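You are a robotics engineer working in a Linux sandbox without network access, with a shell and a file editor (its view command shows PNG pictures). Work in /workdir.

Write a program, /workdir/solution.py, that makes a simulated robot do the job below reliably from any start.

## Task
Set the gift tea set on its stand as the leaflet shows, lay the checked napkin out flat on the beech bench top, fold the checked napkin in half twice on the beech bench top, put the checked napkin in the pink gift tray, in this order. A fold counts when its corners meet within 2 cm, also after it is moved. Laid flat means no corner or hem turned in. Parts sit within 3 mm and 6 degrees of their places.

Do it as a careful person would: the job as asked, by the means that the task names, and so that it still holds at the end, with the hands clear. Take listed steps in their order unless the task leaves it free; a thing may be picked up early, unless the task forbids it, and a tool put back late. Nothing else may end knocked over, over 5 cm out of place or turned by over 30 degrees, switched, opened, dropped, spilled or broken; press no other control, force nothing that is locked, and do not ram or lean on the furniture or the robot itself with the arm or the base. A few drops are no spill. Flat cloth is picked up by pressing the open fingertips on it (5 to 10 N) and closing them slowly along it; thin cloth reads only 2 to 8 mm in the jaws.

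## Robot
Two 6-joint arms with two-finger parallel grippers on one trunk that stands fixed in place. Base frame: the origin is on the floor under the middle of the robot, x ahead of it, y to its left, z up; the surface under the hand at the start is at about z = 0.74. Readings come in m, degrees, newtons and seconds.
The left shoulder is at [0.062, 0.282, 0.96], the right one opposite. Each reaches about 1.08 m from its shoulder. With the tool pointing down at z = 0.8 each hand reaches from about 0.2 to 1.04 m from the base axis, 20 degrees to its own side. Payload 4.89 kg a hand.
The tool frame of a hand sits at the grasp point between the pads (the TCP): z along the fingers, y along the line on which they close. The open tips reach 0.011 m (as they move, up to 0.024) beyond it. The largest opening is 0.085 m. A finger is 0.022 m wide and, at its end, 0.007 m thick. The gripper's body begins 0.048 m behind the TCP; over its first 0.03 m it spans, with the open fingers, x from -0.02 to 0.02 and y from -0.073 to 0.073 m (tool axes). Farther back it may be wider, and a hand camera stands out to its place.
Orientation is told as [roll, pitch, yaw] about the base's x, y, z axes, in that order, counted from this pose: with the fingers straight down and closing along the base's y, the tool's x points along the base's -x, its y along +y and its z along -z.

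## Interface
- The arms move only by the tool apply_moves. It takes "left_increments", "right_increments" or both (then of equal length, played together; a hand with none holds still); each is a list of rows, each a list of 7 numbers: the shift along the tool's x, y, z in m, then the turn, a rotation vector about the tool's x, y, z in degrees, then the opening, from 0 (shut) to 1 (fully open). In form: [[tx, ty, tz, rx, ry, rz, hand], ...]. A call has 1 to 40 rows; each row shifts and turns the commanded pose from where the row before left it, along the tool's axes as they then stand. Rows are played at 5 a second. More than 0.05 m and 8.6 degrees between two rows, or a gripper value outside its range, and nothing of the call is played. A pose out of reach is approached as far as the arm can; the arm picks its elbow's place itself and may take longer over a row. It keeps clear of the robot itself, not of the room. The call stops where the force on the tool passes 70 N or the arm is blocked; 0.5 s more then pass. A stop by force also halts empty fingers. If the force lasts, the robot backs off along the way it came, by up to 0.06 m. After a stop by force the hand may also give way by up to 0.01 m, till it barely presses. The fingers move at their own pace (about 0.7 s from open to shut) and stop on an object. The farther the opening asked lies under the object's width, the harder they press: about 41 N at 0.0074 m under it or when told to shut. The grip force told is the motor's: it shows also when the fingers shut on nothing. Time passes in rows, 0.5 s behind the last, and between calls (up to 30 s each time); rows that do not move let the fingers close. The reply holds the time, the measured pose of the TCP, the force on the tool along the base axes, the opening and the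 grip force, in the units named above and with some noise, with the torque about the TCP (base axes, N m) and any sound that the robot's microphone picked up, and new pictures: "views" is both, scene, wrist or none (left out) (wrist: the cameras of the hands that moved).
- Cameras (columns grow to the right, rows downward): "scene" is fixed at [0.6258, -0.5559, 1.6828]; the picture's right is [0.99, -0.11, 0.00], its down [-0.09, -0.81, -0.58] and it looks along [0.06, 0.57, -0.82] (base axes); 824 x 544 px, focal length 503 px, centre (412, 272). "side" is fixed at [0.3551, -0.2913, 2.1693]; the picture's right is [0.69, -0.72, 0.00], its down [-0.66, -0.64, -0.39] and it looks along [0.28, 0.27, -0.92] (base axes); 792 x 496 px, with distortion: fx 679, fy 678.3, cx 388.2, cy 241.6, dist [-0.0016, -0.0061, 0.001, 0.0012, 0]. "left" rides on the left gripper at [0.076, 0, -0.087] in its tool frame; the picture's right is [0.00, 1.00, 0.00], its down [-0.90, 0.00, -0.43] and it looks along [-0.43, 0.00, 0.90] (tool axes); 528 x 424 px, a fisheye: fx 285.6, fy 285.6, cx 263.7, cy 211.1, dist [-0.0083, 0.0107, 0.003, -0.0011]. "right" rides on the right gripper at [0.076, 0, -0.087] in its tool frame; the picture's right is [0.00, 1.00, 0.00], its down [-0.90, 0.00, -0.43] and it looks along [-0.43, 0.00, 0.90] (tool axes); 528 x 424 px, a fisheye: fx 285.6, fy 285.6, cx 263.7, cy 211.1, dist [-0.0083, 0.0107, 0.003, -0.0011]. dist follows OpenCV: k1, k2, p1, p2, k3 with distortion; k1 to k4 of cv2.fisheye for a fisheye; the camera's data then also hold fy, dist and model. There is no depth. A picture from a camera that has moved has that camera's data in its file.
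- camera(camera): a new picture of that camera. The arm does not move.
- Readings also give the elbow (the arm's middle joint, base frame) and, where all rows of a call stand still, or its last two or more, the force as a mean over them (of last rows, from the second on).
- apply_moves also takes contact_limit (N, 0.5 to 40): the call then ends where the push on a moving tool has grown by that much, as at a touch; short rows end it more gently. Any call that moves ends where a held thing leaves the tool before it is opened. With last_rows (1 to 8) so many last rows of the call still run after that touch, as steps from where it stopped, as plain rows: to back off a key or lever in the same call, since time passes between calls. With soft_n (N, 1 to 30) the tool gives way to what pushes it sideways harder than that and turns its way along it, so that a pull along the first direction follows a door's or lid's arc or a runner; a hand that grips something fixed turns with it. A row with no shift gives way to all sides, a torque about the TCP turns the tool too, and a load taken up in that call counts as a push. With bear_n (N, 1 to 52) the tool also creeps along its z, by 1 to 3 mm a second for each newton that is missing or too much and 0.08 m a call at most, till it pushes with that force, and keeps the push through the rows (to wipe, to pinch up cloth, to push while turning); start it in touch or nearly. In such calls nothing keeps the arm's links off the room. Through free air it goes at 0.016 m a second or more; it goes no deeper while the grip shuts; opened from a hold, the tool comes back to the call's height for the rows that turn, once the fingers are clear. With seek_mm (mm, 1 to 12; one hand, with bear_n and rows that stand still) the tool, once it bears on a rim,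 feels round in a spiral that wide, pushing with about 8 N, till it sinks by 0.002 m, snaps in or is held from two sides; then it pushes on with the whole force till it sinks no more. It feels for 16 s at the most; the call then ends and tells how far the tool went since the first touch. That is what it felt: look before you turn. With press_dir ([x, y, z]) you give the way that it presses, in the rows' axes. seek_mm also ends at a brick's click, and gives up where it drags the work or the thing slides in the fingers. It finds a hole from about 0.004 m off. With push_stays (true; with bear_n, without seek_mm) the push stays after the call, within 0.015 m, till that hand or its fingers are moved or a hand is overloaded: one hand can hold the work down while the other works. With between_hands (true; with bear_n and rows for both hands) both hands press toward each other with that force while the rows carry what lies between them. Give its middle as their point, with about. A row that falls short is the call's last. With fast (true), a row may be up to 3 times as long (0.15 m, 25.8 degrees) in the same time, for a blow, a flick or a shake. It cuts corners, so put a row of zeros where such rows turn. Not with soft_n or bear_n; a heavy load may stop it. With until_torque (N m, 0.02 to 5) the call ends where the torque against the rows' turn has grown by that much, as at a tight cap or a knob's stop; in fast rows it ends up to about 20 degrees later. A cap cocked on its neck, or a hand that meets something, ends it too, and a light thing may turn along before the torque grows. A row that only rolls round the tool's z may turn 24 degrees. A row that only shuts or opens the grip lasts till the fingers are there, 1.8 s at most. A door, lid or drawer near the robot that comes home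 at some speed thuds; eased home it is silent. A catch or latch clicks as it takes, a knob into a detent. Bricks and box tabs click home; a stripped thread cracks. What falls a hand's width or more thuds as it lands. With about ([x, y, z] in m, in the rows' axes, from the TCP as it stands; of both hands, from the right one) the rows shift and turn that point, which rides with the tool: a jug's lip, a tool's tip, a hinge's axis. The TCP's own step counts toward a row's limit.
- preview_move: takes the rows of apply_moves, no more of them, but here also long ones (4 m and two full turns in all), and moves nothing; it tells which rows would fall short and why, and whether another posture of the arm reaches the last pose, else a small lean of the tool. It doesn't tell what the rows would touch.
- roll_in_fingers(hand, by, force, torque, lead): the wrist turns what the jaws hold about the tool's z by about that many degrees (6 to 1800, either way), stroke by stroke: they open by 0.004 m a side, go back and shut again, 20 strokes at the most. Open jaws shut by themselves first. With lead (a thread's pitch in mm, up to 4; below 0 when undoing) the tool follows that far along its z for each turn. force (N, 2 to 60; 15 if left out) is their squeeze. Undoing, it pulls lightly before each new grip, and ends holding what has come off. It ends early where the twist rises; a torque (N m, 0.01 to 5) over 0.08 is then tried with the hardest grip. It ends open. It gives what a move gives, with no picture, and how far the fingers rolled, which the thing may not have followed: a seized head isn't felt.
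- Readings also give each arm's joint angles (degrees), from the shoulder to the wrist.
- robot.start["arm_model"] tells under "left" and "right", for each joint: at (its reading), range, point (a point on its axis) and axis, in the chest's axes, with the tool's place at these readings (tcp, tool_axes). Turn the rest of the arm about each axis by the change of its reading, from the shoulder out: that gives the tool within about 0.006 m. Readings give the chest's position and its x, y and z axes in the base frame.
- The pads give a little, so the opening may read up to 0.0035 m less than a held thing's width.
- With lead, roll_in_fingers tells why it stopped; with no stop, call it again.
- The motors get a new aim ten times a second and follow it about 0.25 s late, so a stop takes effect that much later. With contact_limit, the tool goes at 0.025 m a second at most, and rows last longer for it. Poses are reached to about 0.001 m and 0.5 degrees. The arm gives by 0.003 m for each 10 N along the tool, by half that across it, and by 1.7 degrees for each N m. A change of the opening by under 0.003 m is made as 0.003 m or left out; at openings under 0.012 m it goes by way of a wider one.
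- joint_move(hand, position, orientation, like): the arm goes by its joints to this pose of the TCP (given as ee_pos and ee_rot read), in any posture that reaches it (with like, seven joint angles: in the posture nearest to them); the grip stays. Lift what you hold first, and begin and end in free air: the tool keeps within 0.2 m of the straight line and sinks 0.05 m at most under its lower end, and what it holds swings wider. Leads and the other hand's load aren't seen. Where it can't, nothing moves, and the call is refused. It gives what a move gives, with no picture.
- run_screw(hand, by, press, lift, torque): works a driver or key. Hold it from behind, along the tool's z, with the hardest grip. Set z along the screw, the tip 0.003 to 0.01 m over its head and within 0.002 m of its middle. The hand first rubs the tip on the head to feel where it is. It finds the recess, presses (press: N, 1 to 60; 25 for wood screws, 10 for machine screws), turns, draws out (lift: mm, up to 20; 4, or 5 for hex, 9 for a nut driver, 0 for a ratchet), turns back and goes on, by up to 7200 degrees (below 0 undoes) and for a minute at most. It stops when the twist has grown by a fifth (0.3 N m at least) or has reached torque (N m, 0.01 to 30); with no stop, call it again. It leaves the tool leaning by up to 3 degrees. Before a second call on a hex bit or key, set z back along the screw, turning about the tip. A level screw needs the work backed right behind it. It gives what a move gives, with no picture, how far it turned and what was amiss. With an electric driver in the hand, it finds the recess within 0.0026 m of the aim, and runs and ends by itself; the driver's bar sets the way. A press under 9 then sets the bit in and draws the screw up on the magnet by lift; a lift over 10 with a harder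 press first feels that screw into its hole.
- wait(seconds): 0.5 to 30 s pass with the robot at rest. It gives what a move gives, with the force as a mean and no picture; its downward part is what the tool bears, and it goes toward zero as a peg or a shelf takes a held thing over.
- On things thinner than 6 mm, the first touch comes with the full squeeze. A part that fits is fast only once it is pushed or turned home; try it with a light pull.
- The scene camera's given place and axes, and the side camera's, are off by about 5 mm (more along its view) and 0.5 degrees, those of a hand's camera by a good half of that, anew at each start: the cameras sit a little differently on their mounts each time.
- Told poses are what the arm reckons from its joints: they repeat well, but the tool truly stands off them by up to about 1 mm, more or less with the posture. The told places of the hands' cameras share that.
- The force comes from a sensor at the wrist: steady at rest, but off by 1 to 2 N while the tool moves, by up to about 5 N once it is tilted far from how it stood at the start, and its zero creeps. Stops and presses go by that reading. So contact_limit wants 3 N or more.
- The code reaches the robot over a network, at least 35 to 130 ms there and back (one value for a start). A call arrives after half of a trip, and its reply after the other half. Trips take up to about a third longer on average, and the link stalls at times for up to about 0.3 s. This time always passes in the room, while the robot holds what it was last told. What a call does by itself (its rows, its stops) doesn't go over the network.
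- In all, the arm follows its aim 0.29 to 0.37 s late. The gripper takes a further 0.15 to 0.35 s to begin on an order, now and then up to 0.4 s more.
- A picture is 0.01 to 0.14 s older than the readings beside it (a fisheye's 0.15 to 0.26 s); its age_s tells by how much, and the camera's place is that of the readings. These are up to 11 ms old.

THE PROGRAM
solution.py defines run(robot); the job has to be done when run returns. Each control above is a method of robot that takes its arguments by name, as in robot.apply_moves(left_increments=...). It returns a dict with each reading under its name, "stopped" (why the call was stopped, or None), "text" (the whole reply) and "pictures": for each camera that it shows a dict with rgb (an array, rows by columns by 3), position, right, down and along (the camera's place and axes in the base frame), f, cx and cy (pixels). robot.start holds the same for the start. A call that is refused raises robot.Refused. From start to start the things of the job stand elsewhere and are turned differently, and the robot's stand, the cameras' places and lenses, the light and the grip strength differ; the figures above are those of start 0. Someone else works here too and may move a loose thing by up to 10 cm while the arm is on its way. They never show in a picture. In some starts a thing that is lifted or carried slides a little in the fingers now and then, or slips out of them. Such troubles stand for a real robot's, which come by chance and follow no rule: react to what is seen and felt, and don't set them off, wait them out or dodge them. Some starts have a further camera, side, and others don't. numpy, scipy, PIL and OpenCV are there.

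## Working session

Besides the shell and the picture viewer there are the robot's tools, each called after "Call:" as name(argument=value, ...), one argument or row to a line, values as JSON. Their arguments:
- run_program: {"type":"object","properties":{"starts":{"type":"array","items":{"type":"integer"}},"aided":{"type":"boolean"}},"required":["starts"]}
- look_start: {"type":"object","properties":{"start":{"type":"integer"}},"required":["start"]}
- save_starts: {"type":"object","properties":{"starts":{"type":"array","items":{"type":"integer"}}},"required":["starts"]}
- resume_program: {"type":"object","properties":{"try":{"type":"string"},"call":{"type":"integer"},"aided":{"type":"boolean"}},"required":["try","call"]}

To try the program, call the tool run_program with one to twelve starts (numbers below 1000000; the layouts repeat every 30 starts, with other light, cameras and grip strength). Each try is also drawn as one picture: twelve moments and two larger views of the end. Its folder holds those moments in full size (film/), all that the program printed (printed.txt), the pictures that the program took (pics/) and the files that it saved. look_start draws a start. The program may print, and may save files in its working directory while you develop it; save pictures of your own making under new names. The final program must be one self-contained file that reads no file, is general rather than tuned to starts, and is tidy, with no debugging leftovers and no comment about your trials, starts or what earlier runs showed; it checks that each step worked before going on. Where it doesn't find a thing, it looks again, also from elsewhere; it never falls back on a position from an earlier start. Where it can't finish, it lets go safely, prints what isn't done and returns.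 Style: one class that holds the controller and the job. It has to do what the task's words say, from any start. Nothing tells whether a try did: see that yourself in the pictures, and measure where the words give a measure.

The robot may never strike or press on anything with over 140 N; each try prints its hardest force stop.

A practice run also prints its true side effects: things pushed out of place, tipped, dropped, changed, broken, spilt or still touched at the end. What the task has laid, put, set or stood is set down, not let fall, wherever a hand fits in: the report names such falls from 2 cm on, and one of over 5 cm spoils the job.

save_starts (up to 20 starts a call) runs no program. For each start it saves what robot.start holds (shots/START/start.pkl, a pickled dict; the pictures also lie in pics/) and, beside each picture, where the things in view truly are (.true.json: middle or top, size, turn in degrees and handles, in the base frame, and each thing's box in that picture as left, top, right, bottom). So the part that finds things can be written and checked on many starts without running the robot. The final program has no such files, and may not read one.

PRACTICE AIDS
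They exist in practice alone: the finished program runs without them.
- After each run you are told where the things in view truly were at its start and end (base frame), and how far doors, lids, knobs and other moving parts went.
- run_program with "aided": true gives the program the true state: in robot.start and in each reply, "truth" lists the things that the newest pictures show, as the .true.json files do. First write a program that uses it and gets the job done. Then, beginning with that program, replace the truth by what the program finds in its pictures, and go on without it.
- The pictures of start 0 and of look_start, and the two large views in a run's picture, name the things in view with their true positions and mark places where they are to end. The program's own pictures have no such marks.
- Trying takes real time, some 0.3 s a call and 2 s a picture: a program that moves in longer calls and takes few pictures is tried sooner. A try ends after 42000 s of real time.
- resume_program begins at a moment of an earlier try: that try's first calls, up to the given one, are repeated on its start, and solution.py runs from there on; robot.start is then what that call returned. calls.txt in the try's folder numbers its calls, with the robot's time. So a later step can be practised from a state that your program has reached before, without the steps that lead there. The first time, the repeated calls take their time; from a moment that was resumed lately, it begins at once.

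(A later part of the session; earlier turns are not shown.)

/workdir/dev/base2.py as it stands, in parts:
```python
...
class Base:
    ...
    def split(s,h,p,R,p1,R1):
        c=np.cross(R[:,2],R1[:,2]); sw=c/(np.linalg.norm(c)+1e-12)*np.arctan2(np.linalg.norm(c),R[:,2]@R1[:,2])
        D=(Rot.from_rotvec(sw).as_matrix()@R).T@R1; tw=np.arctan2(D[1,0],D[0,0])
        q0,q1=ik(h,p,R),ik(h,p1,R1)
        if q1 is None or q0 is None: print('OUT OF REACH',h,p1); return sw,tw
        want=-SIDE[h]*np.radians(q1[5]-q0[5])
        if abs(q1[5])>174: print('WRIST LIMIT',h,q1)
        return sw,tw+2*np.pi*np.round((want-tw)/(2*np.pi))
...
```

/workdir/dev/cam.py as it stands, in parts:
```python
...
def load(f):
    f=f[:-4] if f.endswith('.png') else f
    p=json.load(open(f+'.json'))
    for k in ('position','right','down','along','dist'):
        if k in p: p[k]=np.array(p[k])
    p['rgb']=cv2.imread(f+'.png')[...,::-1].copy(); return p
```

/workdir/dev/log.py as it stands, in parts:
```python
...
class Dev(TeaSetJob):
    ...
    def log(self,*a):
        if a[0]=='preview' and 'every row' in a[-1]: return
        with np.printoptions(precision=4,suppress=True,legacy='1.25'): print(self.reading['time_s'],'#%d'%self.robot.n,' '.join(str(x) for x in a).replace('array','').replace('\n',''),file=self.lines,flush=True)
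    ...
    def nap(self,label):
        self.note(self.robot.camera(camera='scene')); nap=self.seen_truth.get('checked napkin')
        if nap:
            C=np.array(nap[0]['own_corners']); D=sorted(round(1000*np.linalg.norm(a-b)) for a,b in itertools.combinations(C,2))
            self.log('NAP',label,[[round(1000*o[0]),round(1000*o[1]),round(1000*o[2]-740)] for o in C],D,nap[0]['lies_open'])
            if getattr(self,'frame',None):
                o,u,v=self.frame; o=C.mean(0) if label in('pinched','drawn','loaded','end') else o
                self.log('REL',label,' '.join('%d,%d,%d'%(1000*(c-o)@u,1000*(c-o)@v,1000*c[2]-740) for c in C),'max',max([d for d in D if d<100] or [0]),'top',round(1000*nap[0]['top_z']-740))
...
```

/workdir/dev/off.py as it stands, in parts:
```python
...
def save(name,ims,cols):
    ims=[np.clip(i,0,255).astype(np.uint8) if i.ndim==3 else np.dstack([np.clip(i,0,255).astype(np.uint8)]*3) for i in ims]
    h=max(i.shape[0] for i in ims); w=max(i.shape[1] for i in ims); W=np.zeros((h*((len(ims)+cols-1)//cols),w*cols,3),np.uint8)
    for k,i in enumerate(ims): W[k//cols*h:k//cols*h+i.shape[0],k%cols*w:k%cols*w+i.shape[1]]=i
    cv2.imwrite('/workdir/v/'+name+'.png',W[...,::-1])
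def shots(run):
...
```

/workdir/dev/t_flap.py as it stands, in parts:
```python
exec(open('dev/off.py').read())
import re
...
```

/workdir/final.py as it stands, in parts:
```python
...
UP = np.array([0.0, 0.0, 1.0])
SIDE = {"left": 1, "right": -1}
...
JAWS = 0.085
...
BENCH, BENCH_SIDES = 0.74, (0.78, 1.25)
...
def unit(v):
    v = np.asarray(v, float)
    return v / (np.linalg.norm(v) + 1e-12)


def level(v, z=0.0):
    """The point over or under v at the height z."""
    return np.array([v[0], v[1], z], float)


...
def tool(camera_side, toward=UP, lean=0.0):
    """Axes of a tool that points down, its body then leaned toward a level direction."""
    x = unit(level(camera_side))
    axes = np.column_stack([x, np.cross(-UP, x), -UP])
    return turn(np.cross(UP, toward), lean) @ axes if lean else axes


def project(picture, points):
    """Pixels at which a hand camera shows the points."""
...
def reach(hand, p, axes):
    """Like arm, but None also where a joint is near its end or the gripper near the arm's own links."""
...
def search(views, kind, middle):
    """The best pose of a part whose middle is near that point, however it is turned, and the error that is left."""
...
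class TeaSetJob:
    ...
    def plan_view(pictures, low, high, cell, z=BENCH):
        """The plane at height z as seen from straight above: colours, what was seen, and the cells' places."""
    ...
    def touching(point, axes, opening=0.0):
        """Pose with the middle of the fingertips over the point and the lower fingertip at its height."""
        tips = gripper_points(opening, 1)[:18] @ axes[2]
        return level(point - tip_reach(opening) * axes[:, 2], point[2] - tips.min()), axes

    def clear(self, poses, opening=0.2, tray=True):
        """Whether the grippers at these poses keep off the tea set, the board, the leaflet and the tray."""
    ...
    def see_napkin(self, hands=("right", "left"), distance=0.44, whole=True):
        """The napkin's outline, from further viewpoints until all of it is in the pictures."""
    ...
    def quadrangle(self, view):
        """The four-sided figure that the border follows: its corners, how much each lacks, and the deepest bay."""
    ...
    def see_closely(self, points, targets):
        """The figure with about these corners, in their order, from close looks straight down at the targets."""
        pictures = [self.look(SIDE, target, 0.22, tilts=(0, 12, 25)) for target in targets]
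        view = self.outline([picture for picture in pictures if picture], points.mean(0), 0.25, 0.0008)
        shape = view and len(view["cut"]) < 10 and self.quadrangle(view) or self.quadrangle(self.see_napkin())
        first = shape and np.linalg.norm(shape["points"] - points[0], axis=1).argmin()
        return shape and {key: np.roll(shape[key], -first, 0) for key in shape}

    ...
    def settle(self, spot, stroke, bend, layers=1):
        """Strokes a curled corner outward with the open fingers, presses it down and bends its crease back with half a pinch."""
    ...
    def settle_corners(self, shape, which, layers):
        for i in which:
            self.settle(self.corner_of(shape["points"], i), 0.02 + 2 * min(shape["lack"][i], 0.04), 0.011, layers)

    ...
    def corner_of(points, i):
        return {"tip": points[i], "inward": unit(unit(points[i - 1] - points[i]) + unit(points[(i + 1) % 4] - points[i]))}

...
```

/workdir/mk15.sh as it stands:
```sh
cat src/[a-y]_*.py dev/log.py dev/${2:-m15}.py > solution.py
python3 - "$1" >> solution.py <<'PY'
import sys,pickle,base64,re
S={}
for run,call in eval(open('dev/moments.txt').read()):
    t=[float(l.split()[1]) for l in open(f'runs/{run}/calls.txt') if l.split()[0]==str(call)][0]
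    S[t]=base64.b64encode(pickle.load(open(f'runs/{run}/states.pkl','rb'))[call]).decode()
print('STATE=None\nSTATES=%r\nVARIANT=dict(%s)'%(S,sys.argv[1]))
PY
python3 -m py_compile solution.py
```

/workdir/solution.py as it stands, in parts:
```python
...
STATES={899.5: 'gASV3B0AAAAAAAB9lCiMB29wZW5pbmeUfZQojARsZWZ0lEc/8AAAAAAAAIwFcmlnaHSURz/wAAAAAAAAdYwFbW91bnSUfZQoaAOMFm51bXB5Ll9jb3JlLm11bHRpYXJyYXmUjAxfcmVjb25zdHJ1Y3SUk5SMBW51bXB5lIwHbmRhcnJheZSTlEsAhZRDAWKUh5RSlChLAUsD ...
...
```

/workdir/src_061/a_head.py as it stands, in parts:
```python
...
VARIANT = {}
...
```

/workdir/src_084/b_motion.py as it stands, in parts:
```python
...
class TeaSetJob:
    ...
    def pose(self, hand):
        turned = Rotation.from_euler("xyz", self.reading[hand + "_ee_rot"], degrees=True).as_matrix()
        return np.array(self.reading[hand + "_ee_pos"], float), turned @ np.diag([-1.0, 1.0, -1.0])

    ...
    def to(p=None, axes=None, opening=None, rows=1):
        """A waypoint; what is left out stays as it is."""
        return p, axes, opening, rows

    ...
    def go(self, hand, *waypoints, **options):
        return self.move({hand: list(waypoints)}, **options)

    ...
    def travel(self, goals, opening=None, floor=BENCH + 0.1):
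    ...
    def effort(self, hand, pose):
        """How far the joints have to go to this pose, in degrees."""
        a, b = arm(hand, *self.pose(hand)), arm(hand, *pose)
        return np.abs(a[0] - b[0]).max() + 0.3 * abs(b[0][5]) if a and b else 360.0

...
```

View /workdir/v/e.png

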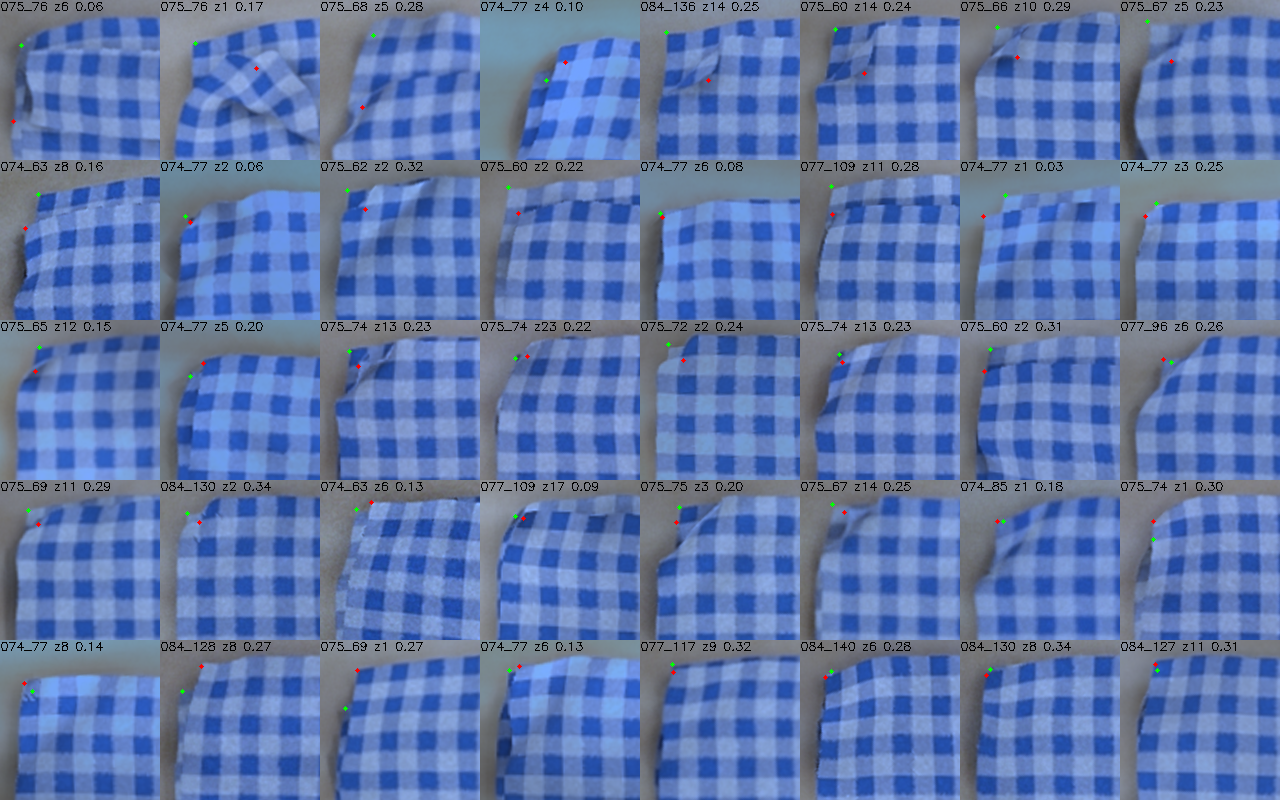

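```bash
cd /workdir; for d in runs/077_start* runs/084_start*; do echo "$(basename $d) $(grep 'REL smoothed' $d/log.txt | tail -1 | cut -d' ' -f5-) || $(grep 'REL end\|REL loaded' $d/log.txt | tail -1 | cut -d' ' -f5-) spreads $(grep -c ' gap ' $d/log.txt) closes $(grep -c 'NAP close' $d/log.txt)"; done; grep " close\| area\|TROUBLE\| pair \| draw " runs/084_start124/log.txt | grep -v shot | sed 's/\[\[ 0.*0.742 *\]\]//' | cut -c1-150 | head -70
```

```text
077_start100  ||  spreads 0 closes 0
077_start102 -10,2,1 -15,15,27 -2,22,17 -8,10,2 max 29 top 27 || 4,-1,20 -2,1,5 -4,0,5 1,0,17 max 18 top 23 spreads 7 closes 17
077_start109  ||  spreads 37 closes 30
077_start110 -12,7,1 -2,17,4 0,35,4 -10,9,13 max 30 top 18 || 5,-8,17 0,-1,8 -5,20,7 0,-10,5 max 33 top 21 spreads 3 closes 7
077_start111 -11,7,1 -6,5,6 -3,10,5 -5,8,13 max 13 top 24 || 0,1,13 0,-1,6 0,0,5 0,0,5 max 8 top 17 spreads 3 closes 1
077_start117 -9,2,1 -8,4,7 -6,7,9 -10,5,7 max 10 top 22 || 0,0,14 0,0,7 0,0,7 0,0,6 max 8 top 19 spreads 8 closes 16
077_start90 -5,4,3 -7,9,12 -6,6,17 -14,1,1 max 19 top 19 || -1,-1,14 0,3,6 0,-2,5 2,0,15 max 11 top 21 spreads 2 closes 3
077_start92 -10,2,1 -5,0,5 -2,3,5 -4,10,9 max 13 top 34 || 1,-2,14 -1,-1,8 -1,2,9 1,2,7 max 9 top 18 spreads 6 closes 1
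077_start95 -5,10,1 -5,4,6 -4,8,7 -7,16,13 max 14 top 27 || 1,-1,16 0,-4,8 0,-2,7 -1,8,5 max 15 top 20 spreads 2 closes 1
077_start96 -4,4,10 -16,26,24 -15,12,1 -12,11,5 max 28 top 24 || -6,-5,8 -2,6,5 4,-1,14 3,0,13 max 14 top 28 spreads 4 closes 2
077_start97  ||  spreads 0 closes 0
077_start99 -7,9,1 -9,3,1 -17,11,20 -14,12,20 max 22 top 23 || 0,2,11 1,0,11 0,-1,5 -2,-1,6 max 7 top 17 spreads 3 closes 1
084_start123 -12,17,1 -9,23,14 -8,16,16 -13,8,8 max 17 top 27 || 4,3,18 1,8,5 -4,-5,5 -1,-6,6 max 18 top 29 spreads 6 closes 9
084_start124  ||  spreads 16 closes 27
084_start127 -5,5,13 -3,7,3 -8,5,1 -14,7,13 max 15 top 20 || 0,-2,7 -2,2,8 0,3,15 2,-2,5 max 12 top 19 spreads 8 closes 8
084_start128 -12,3,1 -6,3,1 0,8,4 -3,13,9 max 16 top 31 || 6,-2,12 0,-2,11 -3,0,5 -2,5,5 max 14 top 19 spreads 3 closes 1
084_start130 -3,7,2 -8,12,9 -4,4,9 -5,5,1 max 11 top 14 || -1,2,9 0,-1,5 1,-2,5 0,1,10 max 7 top 19 spreads 2 closes 1
084_start134 -5,5,1 -5,2,7 -3,9,10 -3,14,12 max 14 top 31 || 1,0,18 0,-4,5 0,-1,5 0,6,5 max 15 top 21 spreads 2 closes 1
084_start135 -8,5,2 3,7,4 0,4,6 -12,6,0 max 17 top 17 || 0,1,14 -4,-2,10 1,-4,5 3,6,20 max 19 top 20 spreads 3 closes 1
084_start136 -5,7,1 -12,2,5 -5,10,5 -31,36,4 max 38 top 23 || -4,-9,5 1,-10,5 -2,-7,5 5,26,6 max 37 top 25 spreads 1 closes 1
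084_start137 -8,33,11 -4,6,9 -8,6,1 -11,9,5 max 29 top 16 || 2,20,5 -6,-4,5 -2,-4,9 5,-10,5 max 31 top 20 spreads 4 closes 3
084_start139 -7,4,3 2,4,6 0,4,7 -12,2,1 max 16 top 20 || 1,2,6 -6,-1,5 0,-2,5 4,2,8 max 11 top 19 spreads 2 closes 3
084_start140 -6,7,1 -2,4,2 -7,3,6 -9,6,1 max 7 top 19 || -2,3,9 -2,-4,8 3,-2,6 1,3,10 max 10 top 19 spreads 2 closes 2
084_start144 -7,6,11 -11,5,1 -6,4,2 -7,5,3 max 11 top 18 || 1,-2,5 0,3,9 -2,0,7 0,-1,6 max 7 top 20 spreads 5 closes 2
66.4 #31 TROUBLE Trouble('the pot has moved')
670.3 #475 area 0.304 (([0.0681, 0.0056, 0.0556, 0.0039]), 0.0921, ([0.1524, 0.2403, 0.2425, 0.1815]))
674.1 #477 draw [0.8028 0.0493 0.742 ] 0.08731679161174224 True 90
716.8 #499 TROUBLE Trouble('a pinch came up empty')
732.8 #514 area 0.381 (([0.0365, 0.0237, 0.0059, 0.002 ]), 0.1058, ([0.3371, 0.1823, 0.1151, 0.2259]))
732.8 #515 pair 0.5423516364173981 [(([ 0.7096, -0.0486,  0.742 ]), 0.23), (([ 0.5178, -0.2483,  0.742 ]), -0.17)]
785.5 #552 area 0.939 (([0.0078, 0.0031, 0.0084, 0.02  ]), 0.0021, ([0.2869, 0.2885, 0.2938, 0.2951]))
822.8 #578 close  [0.0082 0.0024 0.0092 0.0199] [0.2882 0.2895 0.2977 0.2955]
822.8 #579 NAP close [[454, 59, 7], [448, -224, 1], [730, -238, 1], [732, 38, 1]] [276, 279, 282, 283, 386, 405] 0.97
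846.8 #598 close  [0.0081 0.0026 0.0095 0.0189] [0.2883 0.2897 0.298  0.295 ]
846.8 #599 NAP close [[458, 63, 7], [451, -220, 1], [733, -235, 1], [736, 42, 1]] [277, 279, 282, 283, 387, 406] 0.97
850.5 #603 pair 1.3298966847445772 [(([0.4574, 0.061 , 0.742 ]), 0.17), (([ 0.4513, -0.2239,  0.742 ]), 0.31)]
901.2 #634 area 0.948 (([0.0167, 0.0087, 0.0217, 0.0075]), 0.0013, ([0.2979, 0.2958, 0.2901, 0.2905]))
956.9 #672 close  [0.0139 0.0079 0.0165 0.0106] [0.2983 0.2947 0.2918 0.29  ]
956.9 #673 NAP close [[790, 32, 1], [783, -242, 6], [504, -251, 4], [510, 31, 3]] [274, 279, 280, 282, 386, 402] 0.98
993.2 #699 close  [0.0167 0.0078 0.0167 0.0104] [0.2966 0.2975 0.2947 0.293 ]
993.2 #700 NAP close [[801, 22, 1], [794, -255, 6], [516, -263, 4], [522, 17, 6]] [277, 278, 279, 280, 385, 403] 0.98
1030.5 #726 close  [0.0164 0.0077 0.0183 0.0104] [0.2972 0.2968 0.2957 0.2933]
1030.5 #727 NAP close [[812, 10, 1], [808, -265, 3], [529, -278, 4], [533, 3, 5]] [275, 279, 279, 281, 384, 404] 0.98
1037.1 #734 pair -1.2975496284120704 [(([0.5355, 0.0058, 0.742 ]), -0.84), (([ 0.5318, -0.2739,  0.742 ]), -0.11)]
1079.4 #765 area 0.952 (([0.0081, 0.0147, 0.0057, 0.023 ]), 0.005, ([0.2965, 0.2922, 0.2922, 0.2958]))
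1140.5 #805 close  [0.0076 0.0124 0.0129 0.0144] [0.2959 0.2938 0.2955 0.2942]
1140.5 #806 NAP close [[512, 73, 4], [490, -206, 1], [769, -233, 3], [793, 42, 1]] [276, 280, 280, 283, 392, 400] 0.99
1168.3 #828 close  [0.0085 0.0151 0.0126 0.0144] [0.2963 0.2943 0.2945 0.2942]
1168.3 #829 NAP close [[512, 73, 4], [493, -205, 3], [769, -233, 3], [792, 41, 1]] [275, 277, 279, 282, 387, 400] 0.99
1196.3 #851 close  [0.0083 0.0177 0.0124 0.0141] [0.2966 0.2948 0.2946 0.2941]
1196.3 #852 NAP close [[512, 72, 4], [492, -204, 1], [769, -233, 3], [792, 41, 1]] [275, 277, 279, 282, 387, 399] 0.99
1224.3 #874 close  [0.008  0.0208 0.0119 0.0143] [0.2974 0.2945 0.2937 0.2938]
1224.3 #875 NAP close [[507, 68, 4], [492, -207, 1], [767, -236, 3], [786, 38, 1]] [275, 275, 277, 281, 383, 400] 0.99
1226.5 #879 pair 0.323156760094489 [(([0.5061, 0.071 , 0.742 ]), 0.06), (([0.7816, 0.0455, 0.742 ]), -0.13)]
1248.4 #890 TROUBLE Trouble('a move was stopped: stopped in row 14 (left hand): the held thing left the tool; the commanded pose is now the measured o
1265.0 #903 area 0.293 (([0.0435, 0.0004, 0.1213, 0.0166]), 0.0868, ([0.0944, 0.2702, 0.2703, 0.252 ]))
1265.0 #903 draw [ 0.6152 -0.2037  0.742 ] 0.33985698165640704 False 90
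1357.0 #968 area 0.657 (([0.0107, 0.0217, 0.0071, 0.0048]), 0.0058, ([0.2867, 0.2202, 0.3009, 0.1919]))
1357.0 #969 pair 0.7563672665431114 [(([0.7637, 0.0463, 0.742 ]), -0.03), (([ 0.7798, -0.2456,  0.742 ]), 0.22)]
1411.7 #1006 area 0.672 (([0.0118, 0.0184, 0.015 , 0.0037]), 0.0071, ([0.2818, 0.2248, 0.3029, 0.1994]))
1411.7 #1007 pair -0.42559463835645045 [(([0.736 , 0.0409, 0.742 ]), 0.1), (([ 0.7322, -0.2486,  0.742 ]), -0.07)]
1464.3 #1044 area 0.67 (([0.0104, 0.0165, 0.0192, 0.0088]), 0.0093, ([0.2771, 0.2243, 0.3098, 0.2023]))
1464.3 #1045 pair -0.10141740497976998 [(([0.5453, 0.0457, 0.742 ]), 0.1), (([ 0.542 , -0.2235,  0.742 ]), -0.81)]
1516.8 #1079 area 0.951 (([0.0046, 0.0175, 0.0075, 0.0174]), 0.0019, ([0.2936, 0.2969, 0.2935, 0.2897]))
1568.2 #1114 close  [0.0106 0.0154 0.0091 0.0127] [0.2944 0.2942 0.2957 0.2946]
1568.2 #1115 NAP close [[519, -277, 10], [799, -241, 1], [774, 33, 1], [497, 2, 8]] [275, 279, 280, 282, 388, 402] 0.98
1596.5 #1136 close  [0.0105 0.0157 0.0088 0.0125] [0.2955 0.2945 0.2952 0.2948]
1596.5 #1137 NAP close [[520, -277, 10], [799, -241, 1], [774, 33, 1], [497, 1, 1]] [275, 279, 279, 281, 387, 401] 0.98
1625.5 #1158 close  [0.0103 0.0179 0.0088 0.0126] [0.2949 0.2945 0.2954 0.2946]
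1625.5 #1159 NAP close [[520, -277, 10], [799, -241, 1], [774, 33, 1], [500, 1, 1]] [275, 276, 279, 281, 385, 401] 0.98
1653.7 #1180 close  [0.0107 0.0217 0.0084 0.0106] [0.2967 0.2953 0.2949 0.2946]
1653.7 #1181 NAP close [[517, -275, 9], [798, -241, 1], [774, 34, 1], [500, 2, 1]] [276, 276, 278, 283, 385, 402] 0.98
1668.5 #1189 pair 0.33727520169912706 [(([0.7704, 0.0341, 0.742 ]), -0.13), (([ 0.7926, -0.2407,  0.742 ]), 0.01)]
1723.2 #1229 area 0.944 (([0.0051, 0.0129, 0.0079, 0.0218]), 0.0017, ([0.2916, 0.2962, 0.2918, 0.2892]))
1760.1 #1255 close  [0.009  0.0176 0.0088 0.0207] [0.2965 0.2963 0.292  0.2919]
1760.1 #1256 NAP close [[477, -275, 10], [751, -248, 1], [746, 26, 1], [468, 4, 10]] [274, 275, 279, 279, 379, 404] 0.98
1797.1 #1282 close  [0.0094 0.0164 0.0091 0.0207] [0.2951 0.2964 0.2921 0.2928]
1797.1 #1283 NAP close [[479, -277, 10], [752, -248, 1], [746, 26, 1], [469, 4, 10]] [274, 275, 278, 281, 379, 404] 0.98
1801.0 #1287 pair -0.25433936954712166 [(([0.4645, 0.0051, 0.742 ]), -0.17), (([ 0.4735, -0.2771,  0.742 ]), 0.12)]
1858.4 #1327 area 0.941 (([0.0093, 0.0154, 0.0068, 0.0134]), 0.0063, ([0.2945, 0.2897, 0.2923, 0.2909]))
1912.7 #1365 close  [0.0083 0.0193 0.0116 0.0111] [0.2974 0.291  0.2921 0.2913]
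1912.7 #1366 NAP close [[763, -248, 1], [488, -228, 4], [489, 47, 5], [776, 28, 2]] [275, 276, 276, 288, 385, 403] 0.98
1955.2 #1394 close  [0.0088 0.0212 0.0102 0.011 ] [0.2996 0.2922 0.29   0.2917]
1955.2 #1395 NAP close [[749, -261, 1], [473, -242, 4], [473, 33, 6], [759, 14, 2]] [275, 275, 277, 287, 384, 403] 0.98
1957.3 #1399 pair 0.6898434556762089 [(([0.7543, 0.0134, 0.742 ]), -0.06), (([ 0.7445, -0.2579,  0.742 ]), 0.07)]
2010.8 #1436 area 0.935 (([0.0082, 0.0162, 0.0057, 0.019 ]), 0.0016, ([0.2953, 0.2915, 0.2911, 0.2854]))
2077.1 #1478 close  [0.0088 0.0162 0.0092 0.0186] [0.2953 0.2911 0.2925 0.2918]
2077.1 #1479 NAP close [[749, -211, 1], [471, -193, 6], [471, 83, 5], [746, 60, 10]] [271, 276, 276, 279, 374, 405] 0.97
2125.6 #1512 close  [0.0089 0.0175 0.0087 0.0122] [0.2961 0.2906 0.2946 0.2935]
2125.6 #1513 NAP close [[754, -206, 1], [476, -183, 5], [480, 93, 5], [760, 69, 11]] [275, 276, 279, 281, 380, 406] 0.98
2167.5 #1541 close  [0.0085 0.019  0.0081 0.011 ] [0.2977 0.2908 0.2922 0.2942]
2167.5 #1542 NAP close [[742, -216, 1], [464, -194, 3], [466, 82, 5], [747, 58, 11]] [274, 276, 279, 282, 379, 406] 0.99
2169.8 #1546 pair 0.2601550496014692 [(([0.4649, 0.0828, 0.742 ]), -0.03), (([0.7476, 0.0599, 0.742 ]), 0.12)]
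2228.2 #1583 area 0.935 (([0.0087, 0.0158, 0.0078, 0.0296]), 0.0017, ([0.2907, 0.2943, 0.2906, 0.2922]))
```

```bash
cd /workdir; cat > dev/t_hump.py <<'E'
exec(open('dev/off.py').read())
import re
D=[]
for d in sorted(sum((glob.glob(f'runs/{r}_start*') for r in sys.argv[1:]),[])):
    L=open(d+'/log.txt').read().splitlines(); todo=[]; n_close=0
    for n,l in enumerate(L):
        if ' area ' in l: n_close=0
        m=re.search(r'NAP close (\[\[.*?\]\])',l)
        if m:
            x=np.array(re.findall(r'-?\d\.\d*',L[n-1].split(' close ')[1]),float)
            ks=[int(x.split()[3]) for x in L[n-6:n] if ' shot ' in x and 'see_closely' in x]
            todo.append((ks,np.array(eval(m[1]))/1000+[0,0,BENCH],x[:12].reshape(4,3),x[12:16],n_close,l.split()[1])); n_close+=1
    if not todo: continue
    j,P=shots(d[5:])
    for ks,C,Q,lack,n_close,call in todo:
        pics=[P[k] for k in ks]
        for i in range(4):
            if not pics: continue
            a,b=unit(Q[i-1]-Q[i]),unit(Q[(i+1)%4]-Q[i]); t=np.linalg.norm(C-Q[i],axis=1).argmin()
            g=np.arange(-0.008,0.062,0.0005); pl=Q[i]+g[None,:,None]*a+g[:,None,None]*b
            p=min(pics,key=lambda p:np.linalg.norm(p['position']-Q[i])); u,v=project(p,pl).astype(np.float32).transpose(2,0,1)
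            f=lambda c:np.array([(c-Q[i])@a,(c-Q[i])@b,c[2]-BENCH])*1000
            D.append(dict(run=d[5:8]+'_'+d[14:],im=cv2.remap(p['rgb'],u,v,cv2.INTER_CUBIC),top=f(C[t]),lack=lack[i],t=t,n=n_close,call=call,far=Q[i,0]>Q[:,0].mean()))
pickle.dump(D,open('dev/hump.pkl','wb')); print(len(D))
E
OMP_NUM_THREADS=1 python3 dev/t_hump.py 077 084; cat > dev/t_hump2.py <<'E'
exec(open('dev/off.py').read())
D=pickle.load(open('dev/hump.pkl','rb')); seqs=[]; cur={}
for d in D:
    k=(d['run'],d['t'])
    if d['n']==0: cur[k]=[]; seqs.append(cur[k])
    cur[k].append(d)
bad=[s for s in seqs if s[0]['lack']>0.0135 and s[0]['run']!='077_109']; print(len(seqs),len(bad)); ims=[]; cnt={}
for s in bad:
    cnt[s[0]['run']]=cnt.get(s[0]['run'],0)+1
    if cnt[s[0]['run']]>5: continue
    print(s[0]['run'],s[0]['call'],s[0]['t'],'far' if s[0]['far'] else 'near',' | '.join('%d (%d,%d,%d)'%(1000*d['lack'],*d['top']) for d in s))
    d=s[0]; im=np.clip(d['im']*170/np.percentile(d['im'],80),0,255).astype(np.uint8).copy()
    cv2.circle(im,tuple(int(x) for x in (d['top'][:2]+8)*2),2,(255,0,0),-1)
    cv2.putText(im,'%s %s z%d'%(d['run'][4:],d['call'],d['top'][2]),(0,10),0,0.4,(0,0,0),1); ims.append(im)
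save('e',ims,9)
E
python3 dev/t_hump2.py
```

```text
552
272 49
077_102 #266 3 far 20 (24,25,1) | 23 (27,26,2)
077_102 #331 3 near 14 (8,11,12) | 12 (4,10,4) | 13 (5,9,2) | 18 (9,14,2)
077_102 #413 3 near 15 (8,12,15) | 11 (3,8,6)
077_102 #413 1 far 22 (14,16,4) | 23 (15,16,4)
077_102 #482 1 near 15 (11,11,1) | 14 (10,9,1) | 17 (13,14,7) | 17 (12,10,1)
077_110 #268 3 far 20 (26,22,1) | 21 (27,24,1)
077_110 #365 1 far 17 (18,16,1) | 18 (18,16,1)
077_110 #423 1 near 14 (15,17,9) | 10 (8,7,7)
077_117 #251 3 far 23 (17,11,1) | 22 (17,11,1)
077_117 #322 3 near 16 (8,13,6) | 17 (9,13,5) | 17 (9,14,5) | 19 (10,15,5)
077_117 #583 1 far 18 (6,18,9) | 20 (6,20,7)
077_117 #838 1 near 18 (12,15,6) | 18 (13,13,8)
077_117 #897 3 far 19 (11,14,1) | 18 (11,13,1)
077_90 #246 3 far 20 (28,24,1) | 20 (28,24,1)
077_90 #314 1 far 13 (6,10,3)
077_92 #507 1 far 16 (15,14,1)
084_123 #608 3 far 20 (6,15,4) | 20 (9,15,4)
084_123 #707 1 far 14 (10,8,2) | 13 (10,8,2) | 13 (9,7,2)
084_123 #824 1 far 27 (20,21,11) | 28 (25,22,11)
084_123 #938 1 near 15 (11,10,1) | 13 (10,11,1)
084_124 #579 3 far 19 (15,11,1) | 18 (13,10,1)
084_124 #673 3 near 13 (9,13,3) | 16 (9,12,6) | 16 (10,12,5)
084_124 #673 1 far 16 (7,8,6) | 16 (12,8,6) | 18 (11,10,3)
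084_124 #806 3 far 14 (11,5,1) | 14 (13,10,1) | 14 (13,10,1) | 14 (13,8,1)
084_124 #1115 3 near 15 (10,8,8) | 15 (11,10,1) | 17 (14,10,1) | 21 (17,12,1)
084_127 #778 3 near 16 (12,9,11) | 12 (9,4,3)
084_127 #778 1 far 14 (9,10,1) | 18 (13,10,1)
084_137 #547 1 far 14 (11,18,1) | 16 (12,21,1) | 15 (13,20,1)
084_139 #520 3 far 20 (25,20,1) | 26 (29,24,1)
084_140 #475 2 far 19 (11,29,1)
084_140 #475 3 far 19 (23,26,1)
084_144 #736 3 far 16 (3,12,1) | 14 (4,11,1)
```

View /workdir/v/e.png

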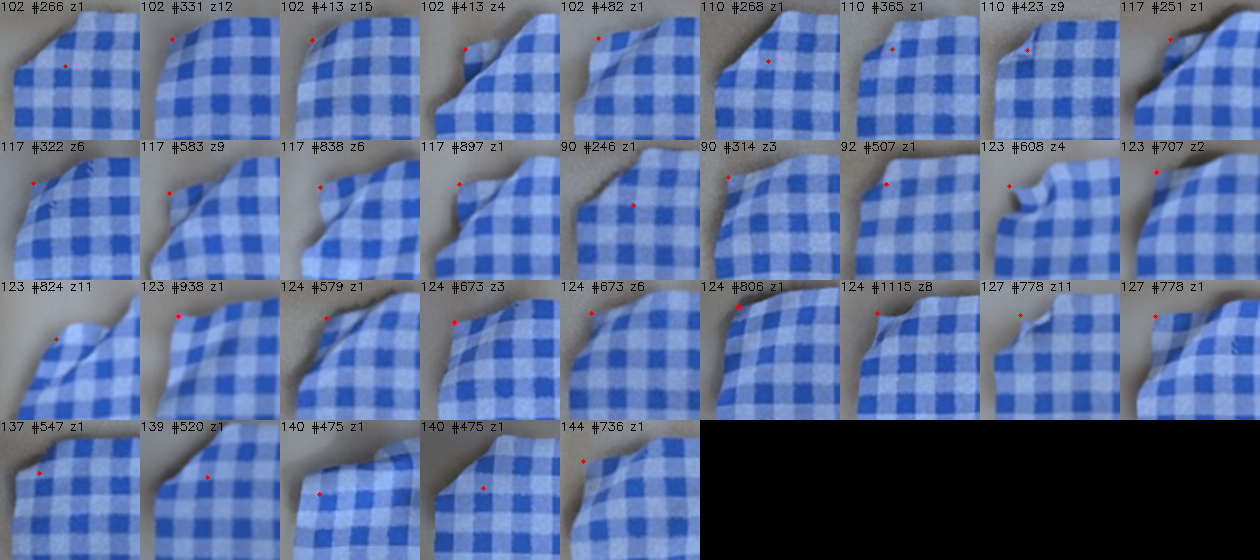

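```bash
cd /workdir; grep -n "def move" -A48 src/b_motion.py | cut -d- -f2-; grep -n "def touching" -A8 src/*.py | cut -d- -f3-; cat > dev/m17.py <<'E'
def stretch(j,spot,lack,inset,span,pull,force=5):
    corner,inward,ways=spot['tip'],spot['inward'],[]; opening=span/JAWS
    for hand,side,lean in itertools.product(SIDE,(1,-1),(0,20,-20)):
        axes=tool(side*np.cross(UP,inward),np.cross(UP,inward),lean)
        poses=[j.touching(level(corner+(lack+inset+span/2)*inward,BENCH+z),axes,opening) for z in (0.04,0.005)]
        if all(reach(hand,*p) for p in poses) and j.clear({hand:poses[1]},opening): ways.append((j.effort(hand,poses[0])+5*abs(lean),hand,poses))
    _,hand,poses=min(ways,key=lambda w:w[0])
    j.travel({hand:poses[0]},opening,BENCH+0.05); j.go(hand,j.to(*poses[1],rows=3),step=0.008)
    j.go(hand,j.to(rows=5),j.to(j.pose(hand)[0]-pull/2*inward,opening=opening+pull/JAWS,rows=4),j.to(rows=3),bear_n=force); j.nap('held')
    j.go(hand,j.to(j.pose(hand)[0]+0.04*UP,rows=4))
def main(j):
    t=j.reading.get('time_s') or 0
    if 'left_ee_pos' not in j.reading: j.reading=j.robot.wait(seconds=0.5); t=j.reading['time_s']
    key=min(STATES,key=lambda k:abs(k-t)); j.__dict__.update(pickle.loads(base64.b64decode(STATES[key]))); j.tag='cloth'; j.frame=None
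    V=VARIANT; shape=j.quadrangle(j.see_napkin())
    def look(label):
        s=j.see_closely(shape['points'],shape['points'][[0,1,2,3]]) if label=='start' else j.quadrangle(j.see_napkin())
        f=np.linalg.norm(s['points']-shape['points'][0],axis=1).argmin(); s={k:np.roll(s[k],-f,0) for k in s}
        j.nap(label); C=np.array(j.seen_truth['checked napkin'][0]['own_corners']); out=[]
        for i,q in enumerate(s['points']):
            c=C[np.linalg.norm(C-q,axis=1).argmin()]; out.append('%d(%d,z%d)'%(1000*s['lack'][i],1000*np.linalg.norm((c-q)[:2]),1000*c[2]-740))
        print(label,' '.join(out)); return s
    shape=look('start'); order=np.argsort(-shape['lack'])
    for op in V['ops'].split():
        i=order[int(op[1])]; spot=j.corner_of(shape['points'],i); lack=shape['lack'][i]
        if op[0]=='b': j.settle_corners(shape,[i],1)
        elif op[0]=='B': j.settle({**spot,'tip':spot['tip']+lack*spot['inward']},0.0,0.024)
        elif op[0]=='p': j.settle({**spot,'tip':spot['tip']+0.018*spot['inward']},0.0,0.0)
        else: stretch(j,spot,lack,V['inset'],V['span'],lack+V['more'])
        shape=look(op+'>%d'%i)
E
echo "[('084_start137',666),('077_start117',251)]" > dev/moments.txt; sh mk15.sh "ops='s0 s0 B1 s1 s1',inset=0.011,span=0.034,more=0.0" m17
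```

```text
61:    def move(self, ways, step=0.04, degrees=8.0, **options):
        """Plays the hands' waypoints together. True if a touch ended the move early."""
        rows, ends = self.rows_for(ways, step, degrees)
        for first in range(0, max(map(len, rows.values())), 40):
            chunk = {hand + "_increments": rows[hand][first:first + 40] for hand in ways}
            if "bear_n" not in options and np.abs(list(chunk.values()))[..., :6].max() > 1e-5 and not self.foreseen(chunk):
                raise Trouble("an arm would fall short of its place")
            self.reading = self.robot.apply_moves(**chunk, **options)
            for hand in ways:
                self.opening[hand] = chunk[hand + "_increments"][-1][6]
            if self.reading["stopped"]:
                if "contact_limit" in options:
                    return True
                raise Trouble("a move was stopped: " + self.reading["stopped"])
        for hand, p in ends.items():
            if not options and np.linalg.norm(self.pose(hand)[0] - p) > 0.008:
                raise Trouble(f"the {hand} hand fell short of its place")
        return False

    def foreseen(self, increments):
        """False if the robot itself foresees that one of these rows would fall short."""
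        with contextlib.suppress(self.robot.Refused):
            text = self.robot.preview_move(**increments)["text"]
            self.log('preview',[len(r) for r in increments.values()],__import__('sys')._getframe(1).f_code.co_name,text[:330])
            return "fall short" not in text
        return True

    def go(self, hand, *waypoints, **options):
        return self.move({hand: list(waypoints)}, **options)

    def free(self, poses):
        """Whether the arms reach these poses, clear of each other, the bench, the walls round it, the leaflet and the tea set."""
        arms = {hand: reach(hand, *poses[hand]) if hand in poses else arm(hand, *self.pose(hand)) for hand in SIDE}
        if any(arms[hand] is None for hand in poses):
            return False
        for hand in poses:
            points, radii = link_points(arms[hand][1])
            if self.front and (points[:, :2] + radii[:, None] + 0.03 - [self.front, self.right_edge] > BENCH_SIDES).any():
                return False
            points, radii = points[:-14], radii[:-14]
            over_bench = points[:, 1] + radii + 0.03 > (self.right_edge or -1)
            if (points[:, 2] - radii < BENCH)[over_bench].any() or (self.leaflet_gap(points) < radii + 0.005).any():
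                return False
            if points[:40, 2].min() < BENCH + 0.14 and any(
                    (np.linalg.norm(points - middle_of(*part), axis=1) - radii)[:40].min() < RADIUS[part[0]] + 0.01 for part in self.parts()):
                return False
        return None in arms.values() or arm_gap(arms["left"][1], arms["right"][1]) > 0.014

    def leaflet_gap(self, points):
src/e_tray.py:5:    def touching(point, axes, opening=0.0):
        """Pose with the middle of the fingertips over the point and the lower fingertip at its height."""
        tips = gripper_points(opening, 1)[:18] @ axes[2]
        return level(point - tip_reach(opening) * axes[:, 2], point[2] - tips.min()), axes

    def clear(self, poses, opening=0.2, tray=True):
        """Whether the grippers at these poses keep off the tea set, the board, the leaflet and the tray."""
        boxes = [(self.stand, (*STAND[:2], 0.085), 0.015), (self.board, BOARD, 0.005)] + [(self.tray, TRAY, 0.006)] * tray
        for p, axes in poses.values():
```

Call:
resume_program(
  try="077_start117",
  call=251,
  aided=true,
)

```text
start 117: the program ran to its end; ended at 648 s after 81 calls; force stops 0; side effects: ts tray was pushed out of place; picture: runs/096_start117/film.png
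truly, at the start (base frame, m): tea set stand middle [0.408, 0.178, 0.747], turned -90.0 degrees; gift teapot middle [0.626, 0.315, 0.777], turned 117.0 degrees; coiled teapot lid middle [0.602, 0.193, 0.759], turned -90.0 degrees; gift teacup middle [0.487, 0.215, 0.756], turned -168.0 degrees; gift teacup middle [0.564, 0.24, 0.764], turned 144.0 degrees; gift teacup middle [0.653, 0.205, 0.757], turned -101.0 degrees; gift teacup middle [0.532, 0.148, 0.764], turned -123.0 degrees; checked napkin middle [0.472, -0.029, 0.757], its own corners [[0.416, -0.048, 0.741], [0.518, -0.054, 0.743], [0.573, -0.01, 0.741], [0.384, 0.059, 0.741]], 29% lying open; beech bench top top [0.68, 0.145, 0.74], turned -90.0 degrees; tray top [0.428, -0.291, 0.744], turned -84.0 degrees; pink gift tray middle [0.428, -0.291, 0.751], turned -84.0 degrees; board of tea things middle [0.57, 0.245, 0.746], turned -90.0 degrees; tea set leaflet middle [0.864, 0.136, 0.873], turned -75.0 degrees
truly, at the end (base frame, m): tea set stand middle [0.408, 0.178, 0.747], turned -90.0 degrees; gift teapot middle [0.433, 0.174, 0.774], turned -90.0 degrees; coiled teapot lid middle [0.433, 0.179, 0.8], turned -165.0 degrees; gift teacup middle [0.376, 0.249, 0.761], turned -91.0 degrees; gift teacup middle [0.376, 0.153, 0.761], turned -90.0 degrees; gift teacup middle [0.375, 0.105, 0.761], turned -91.0 degrees; gift teacup middle [0.376, 0.201, 0.761], turned -91.0 degrees; checked napkin middle [0.574, -0.129, 0.741], its own corners [[0.429, 0.023, 0.742], [0.428, -0.265, 0.746], [0.72, -0.282, 0.741], [0.71, 0.002, 0.741]], 98% lying open; beech bench top top [0.68, 0.145, 0.74], turned -90.0 degrees; tray top [0.904, -0.345, 0.744], turned -90.0 degrees; board of tea things middle [0.57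, 0.245, 0.746], turned -90.0 degrees; tea set leaflet middle [0.864, 0.136, 0.873], turned -75.0 degrees
start 0(2,z2) 4(3,z6) 11(10,z1) 22(22,z1)
s0>3 1(2,z2) 2(3,z6) 12(9,z1) 21(17,z1)
s0>3 0(2,z2) 3(4,z6) 12(9,z1) 20(16,z1)
B1>2 0(2,z2) 3(3,z6) 9(6,z1) 19(17,z1)
s1>2 0(2,z2) 3(2,z6) 3(1,z1) 19(17,z1)
s1>2 0(2,z2) 3(3,z6) 3(1,z1) 19(17,z1)
```

```bash
cd /workdir; grep NAP runs/096_start117/log.txt | cut -c1-130; cat > dev/t_h3.py <<'E'
exec(open('dev/off.py').read())
j,P=shots(sys.argv[1]); ims=[]
for k in eval(sys.argv[2]):
  c0=np.array(P[0]['truth']['checked napkin'][0]['own_corners'][k])
  for p in P:
    if p['by'][1]=='see_closely' and np.linalg.norm((p['position']-c0)[:2])>0.1: continue
    im=j.plan_view([p],c0-0.045,c0+0.045,0.0005,BENCH+0.002)[0]; ims.append(im*170/np.percentile(im,80))
save('e',ims,len(ims)//len(eval(sys.argv[2])))
E
python3 dev/t_h3.py 096_start117 "[3,2]"
```

```text
567.0 #16 NAP start [[403, 8, 2], [405, -281, 6], [688, -288, 1], [682, -15, 1]] [273, 280, 283, 289, 384, 411] 0.97
581.0 #24 NAP held [[414, 19, 2], [414, -269, 6], [697, -279, 1], [696, -3, 0]] [276, 283, 283, 288, 388, 411] 0.97
590.2 #32 NAP s0>3 [[414, 19, 2], [414, -269, 6], [697, -279, 1], [696, -3, 1]] [276, 283, 283, 288, 388, 411] 0.97
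600.6 #38 NAP held [[424, 29, 2], [423, -260, 6], [705, -271, 1], [707, 7, 0]] [278, 282, 284, 289, 390, 411] 0.97
608.0 #46 NAP s0>3 [[424, 29, 2], [423, -260, 6], [705, -271, 1], [707, 6, 1]] [277, 282, 284, 289, 389, 411] 0.97
620.9 #57 NAP B1>2 [[427, 24, 2], [429, -265, 6], [713, -275, 1], [710, 2, 1]] [277, 284, 284, 289, 388, 414] 0.97
629.5 #63 NAP held [[428, 24, 2], [428, -265, 6], [720, -282, 0], [710, 2, 1]] [283, 284, 289, 293, 388, 423] 0.98
634.5 #69 NAP s1>2 [[428, 24, 2], [428, -265, 6], [719, -281, 1], [710, 2, 1]] [283, 283, 289, 291, 388, 422] 0.98
643.0 #75 NAP held [[429, 22, 2], [428, -265, 6], [721, -283, 0], [710, 2, 1]] [282, 285, 287, 294, 388, 422] 0.98
648.1 #81 NAP s1>2 [[429, 23, 2], [428, -265, 6], [720, -282, 1], [710, 2, 1]] [282, 284, 288, 293, 388, 422] 0.98
```

View /workdir/v/e.png

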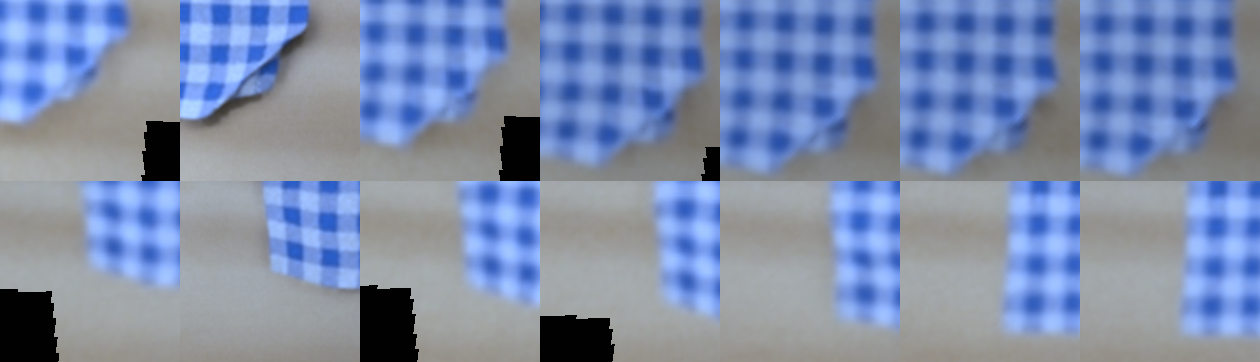

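```bash
cd /workdir; sh mk15.sh "ops='s0 s0 s1 b2 b2 s2',inset=0.004,span=0.04,more=0.003" m17
```

```text
(no output)
```

Call:
resume_program(
  try="077_start117",
  call=251,
  aided=true,
)

```text
start 117: the program ran to its end; ended at 670 s after 89 calls; force stops 0; side effects: ts tray was pushed out of place; picture: runs/097_start117/film.png
truly, at the start (base frame, m): tea set stand middle [0.408, 0.178, 0.747], turned -90.0 degrees; gift teapot middle [0.626, 0.315, 0.777], turned 117.0 degrees; coiled teapot lid middle [0.602, 0.193, 0.759], turned -90.0 degrees; gift teacup middle [0.487, 0.215, 0.756], turned -168.0 degrees; gift teacup middle [0.564, 0.24, 0.764], turned 144.0 degrees; gift teacup middle [0.653, 0.205, 0.757], turned -101.0 degrees; gift teacup middle [0.532, 0.148, 0.764], turned -123.0 degrees; checked napkin middle [0.472, -0.029, 0.757], its own corners [[0.416, -0.048, 0.741], [0.518, -0.054, 0.743], [0.573, -0.01, 0.741], [0.384, 0.059, 0.741]], 29% lying open; beech bench top top [0.68, 0.145, 0.74], turned -90.0 degrees; tray top [0.428, -0.291, 0.744], turned -84.0 degrees; pink gift tray middle [0.428, -0.291, 0.751], turned -84.0 degrees; board of tea things middle [0.57, 0.245, 0.746], turned -90.0 degrees; tea set leaflet middle [0.864, 0.136, 0.873], turned -75.0 degrees
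truly, at the end (base frame, m): tea set stand middle [0.408, 0.178, 0.747], turned -90.0 degrees; gift teapot middle [0.433, 0.174, 0.774], turned -90.0 degrees; coiled teapot lid middle [0.433, 0.179, 0.8], turned -165.0 degrees; gift teacup middle [0.376, 0.249, 0.761], turned -91.0 degrees; gift teacup middle [0.376, 0.153, 0.761], turned -90.0 degrees; gift teacup middle [0.375, 0.105, 0.761], turned -91.0 degrees; gift teacup middle [0.376, 0.201, 0.761], turned -91.0 degrees; checked napkin middle [0.552, -0.144, 0.741], its own corners [[0.406, 0.007, 0.742], [0.407, -0.28, 0.741], [0.698, -0.297, 0.741], [0.692, -0.009, 0.741]], 98% lying open; beech bench top top [0.68, 0.145, 0.74], turned -90.0 degrees; tray top [0.904, -0.345, 0.744], turned -90.0 degrees; board of tea things middle [0.57, 0.245, 0.746], turned -90.0 degrees
start 0(2,z2) 4(4,z6) 11(10,z1) 23(22,z1)
s0>3 1(1,z2) 3(3,z6) 12(9,z1) 14(11,z1)
s0>3 0(2,z2) 3(4,z6) 11(8,z1) 14(10,z1)
s1>2 1(3,z2) 4(3,z6) 3(0,z1) 14(11,z1)
b2>1 0(2,z2) 7(7,z1) 3(2,z1) 14(10,z1)
b2>1 0(2,z2) 7(7,z1) 2(2,z1) 14(10,z1)
Trouble('an arm would fall short of its place')
```

```bash
cd /workdir; grep NAP runs/097_start117/log.txt | cut -c1-100; python3 dev/t_h3.py 097_start117 "[3,2,1]"
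```

```text
567.0 #16 NAP start [[403, 8, 2], [405, -281, 6], [688, -288, 1], [682, -15, 1]] [273, 280, 283, 289
580.8 #24 NAP held [[403, 8, 2], [405, -281, 6], [688, -288, 1], [690, -8, 1]] [280, 283, 287, 289, 
590.0 #32 NAP s0>3 [[403, 8, 2], [405, -281, 6], [688, -288, 1], [690, -8, 1]] [280, 283, 287, 289, 
599.7 #38 NAP held [[404, 9, 2], [406, -280, 6], [688, -288, 1], [692, -7, 1]] [281, 282, 288, 289, 
607.1 #46 NAP s0>3 [[404, 9, 2], [406, -280, 6], [688, -288, 1], [691, -7, 1]] [281, 282, 287, 289, 
615.5 #52 NAP held [[406, 7, 2], [406, -280, 6], [698, -298, 0], [692, -9, 1]] [286, 287, 289, 293, 
620.5 #58 NAP s1>2 [[406, 7, 2], [406, -280, 6], [698, -297, 1], [692, -9, 1]] [286, 287, 288, 293, 
645.0 #73 NAP b2>1 [[406, 7, 2], [407, -279, 1], [698, -297, 1], [692, -9, 1]] [286, 286, 288, 292, 
669.4 #88 NAP b2>1 [[406, 7, 2], [407, -280, 1], [698, -297, 1], [692, -9, 1]] [286, 287, 288, 291, 
```

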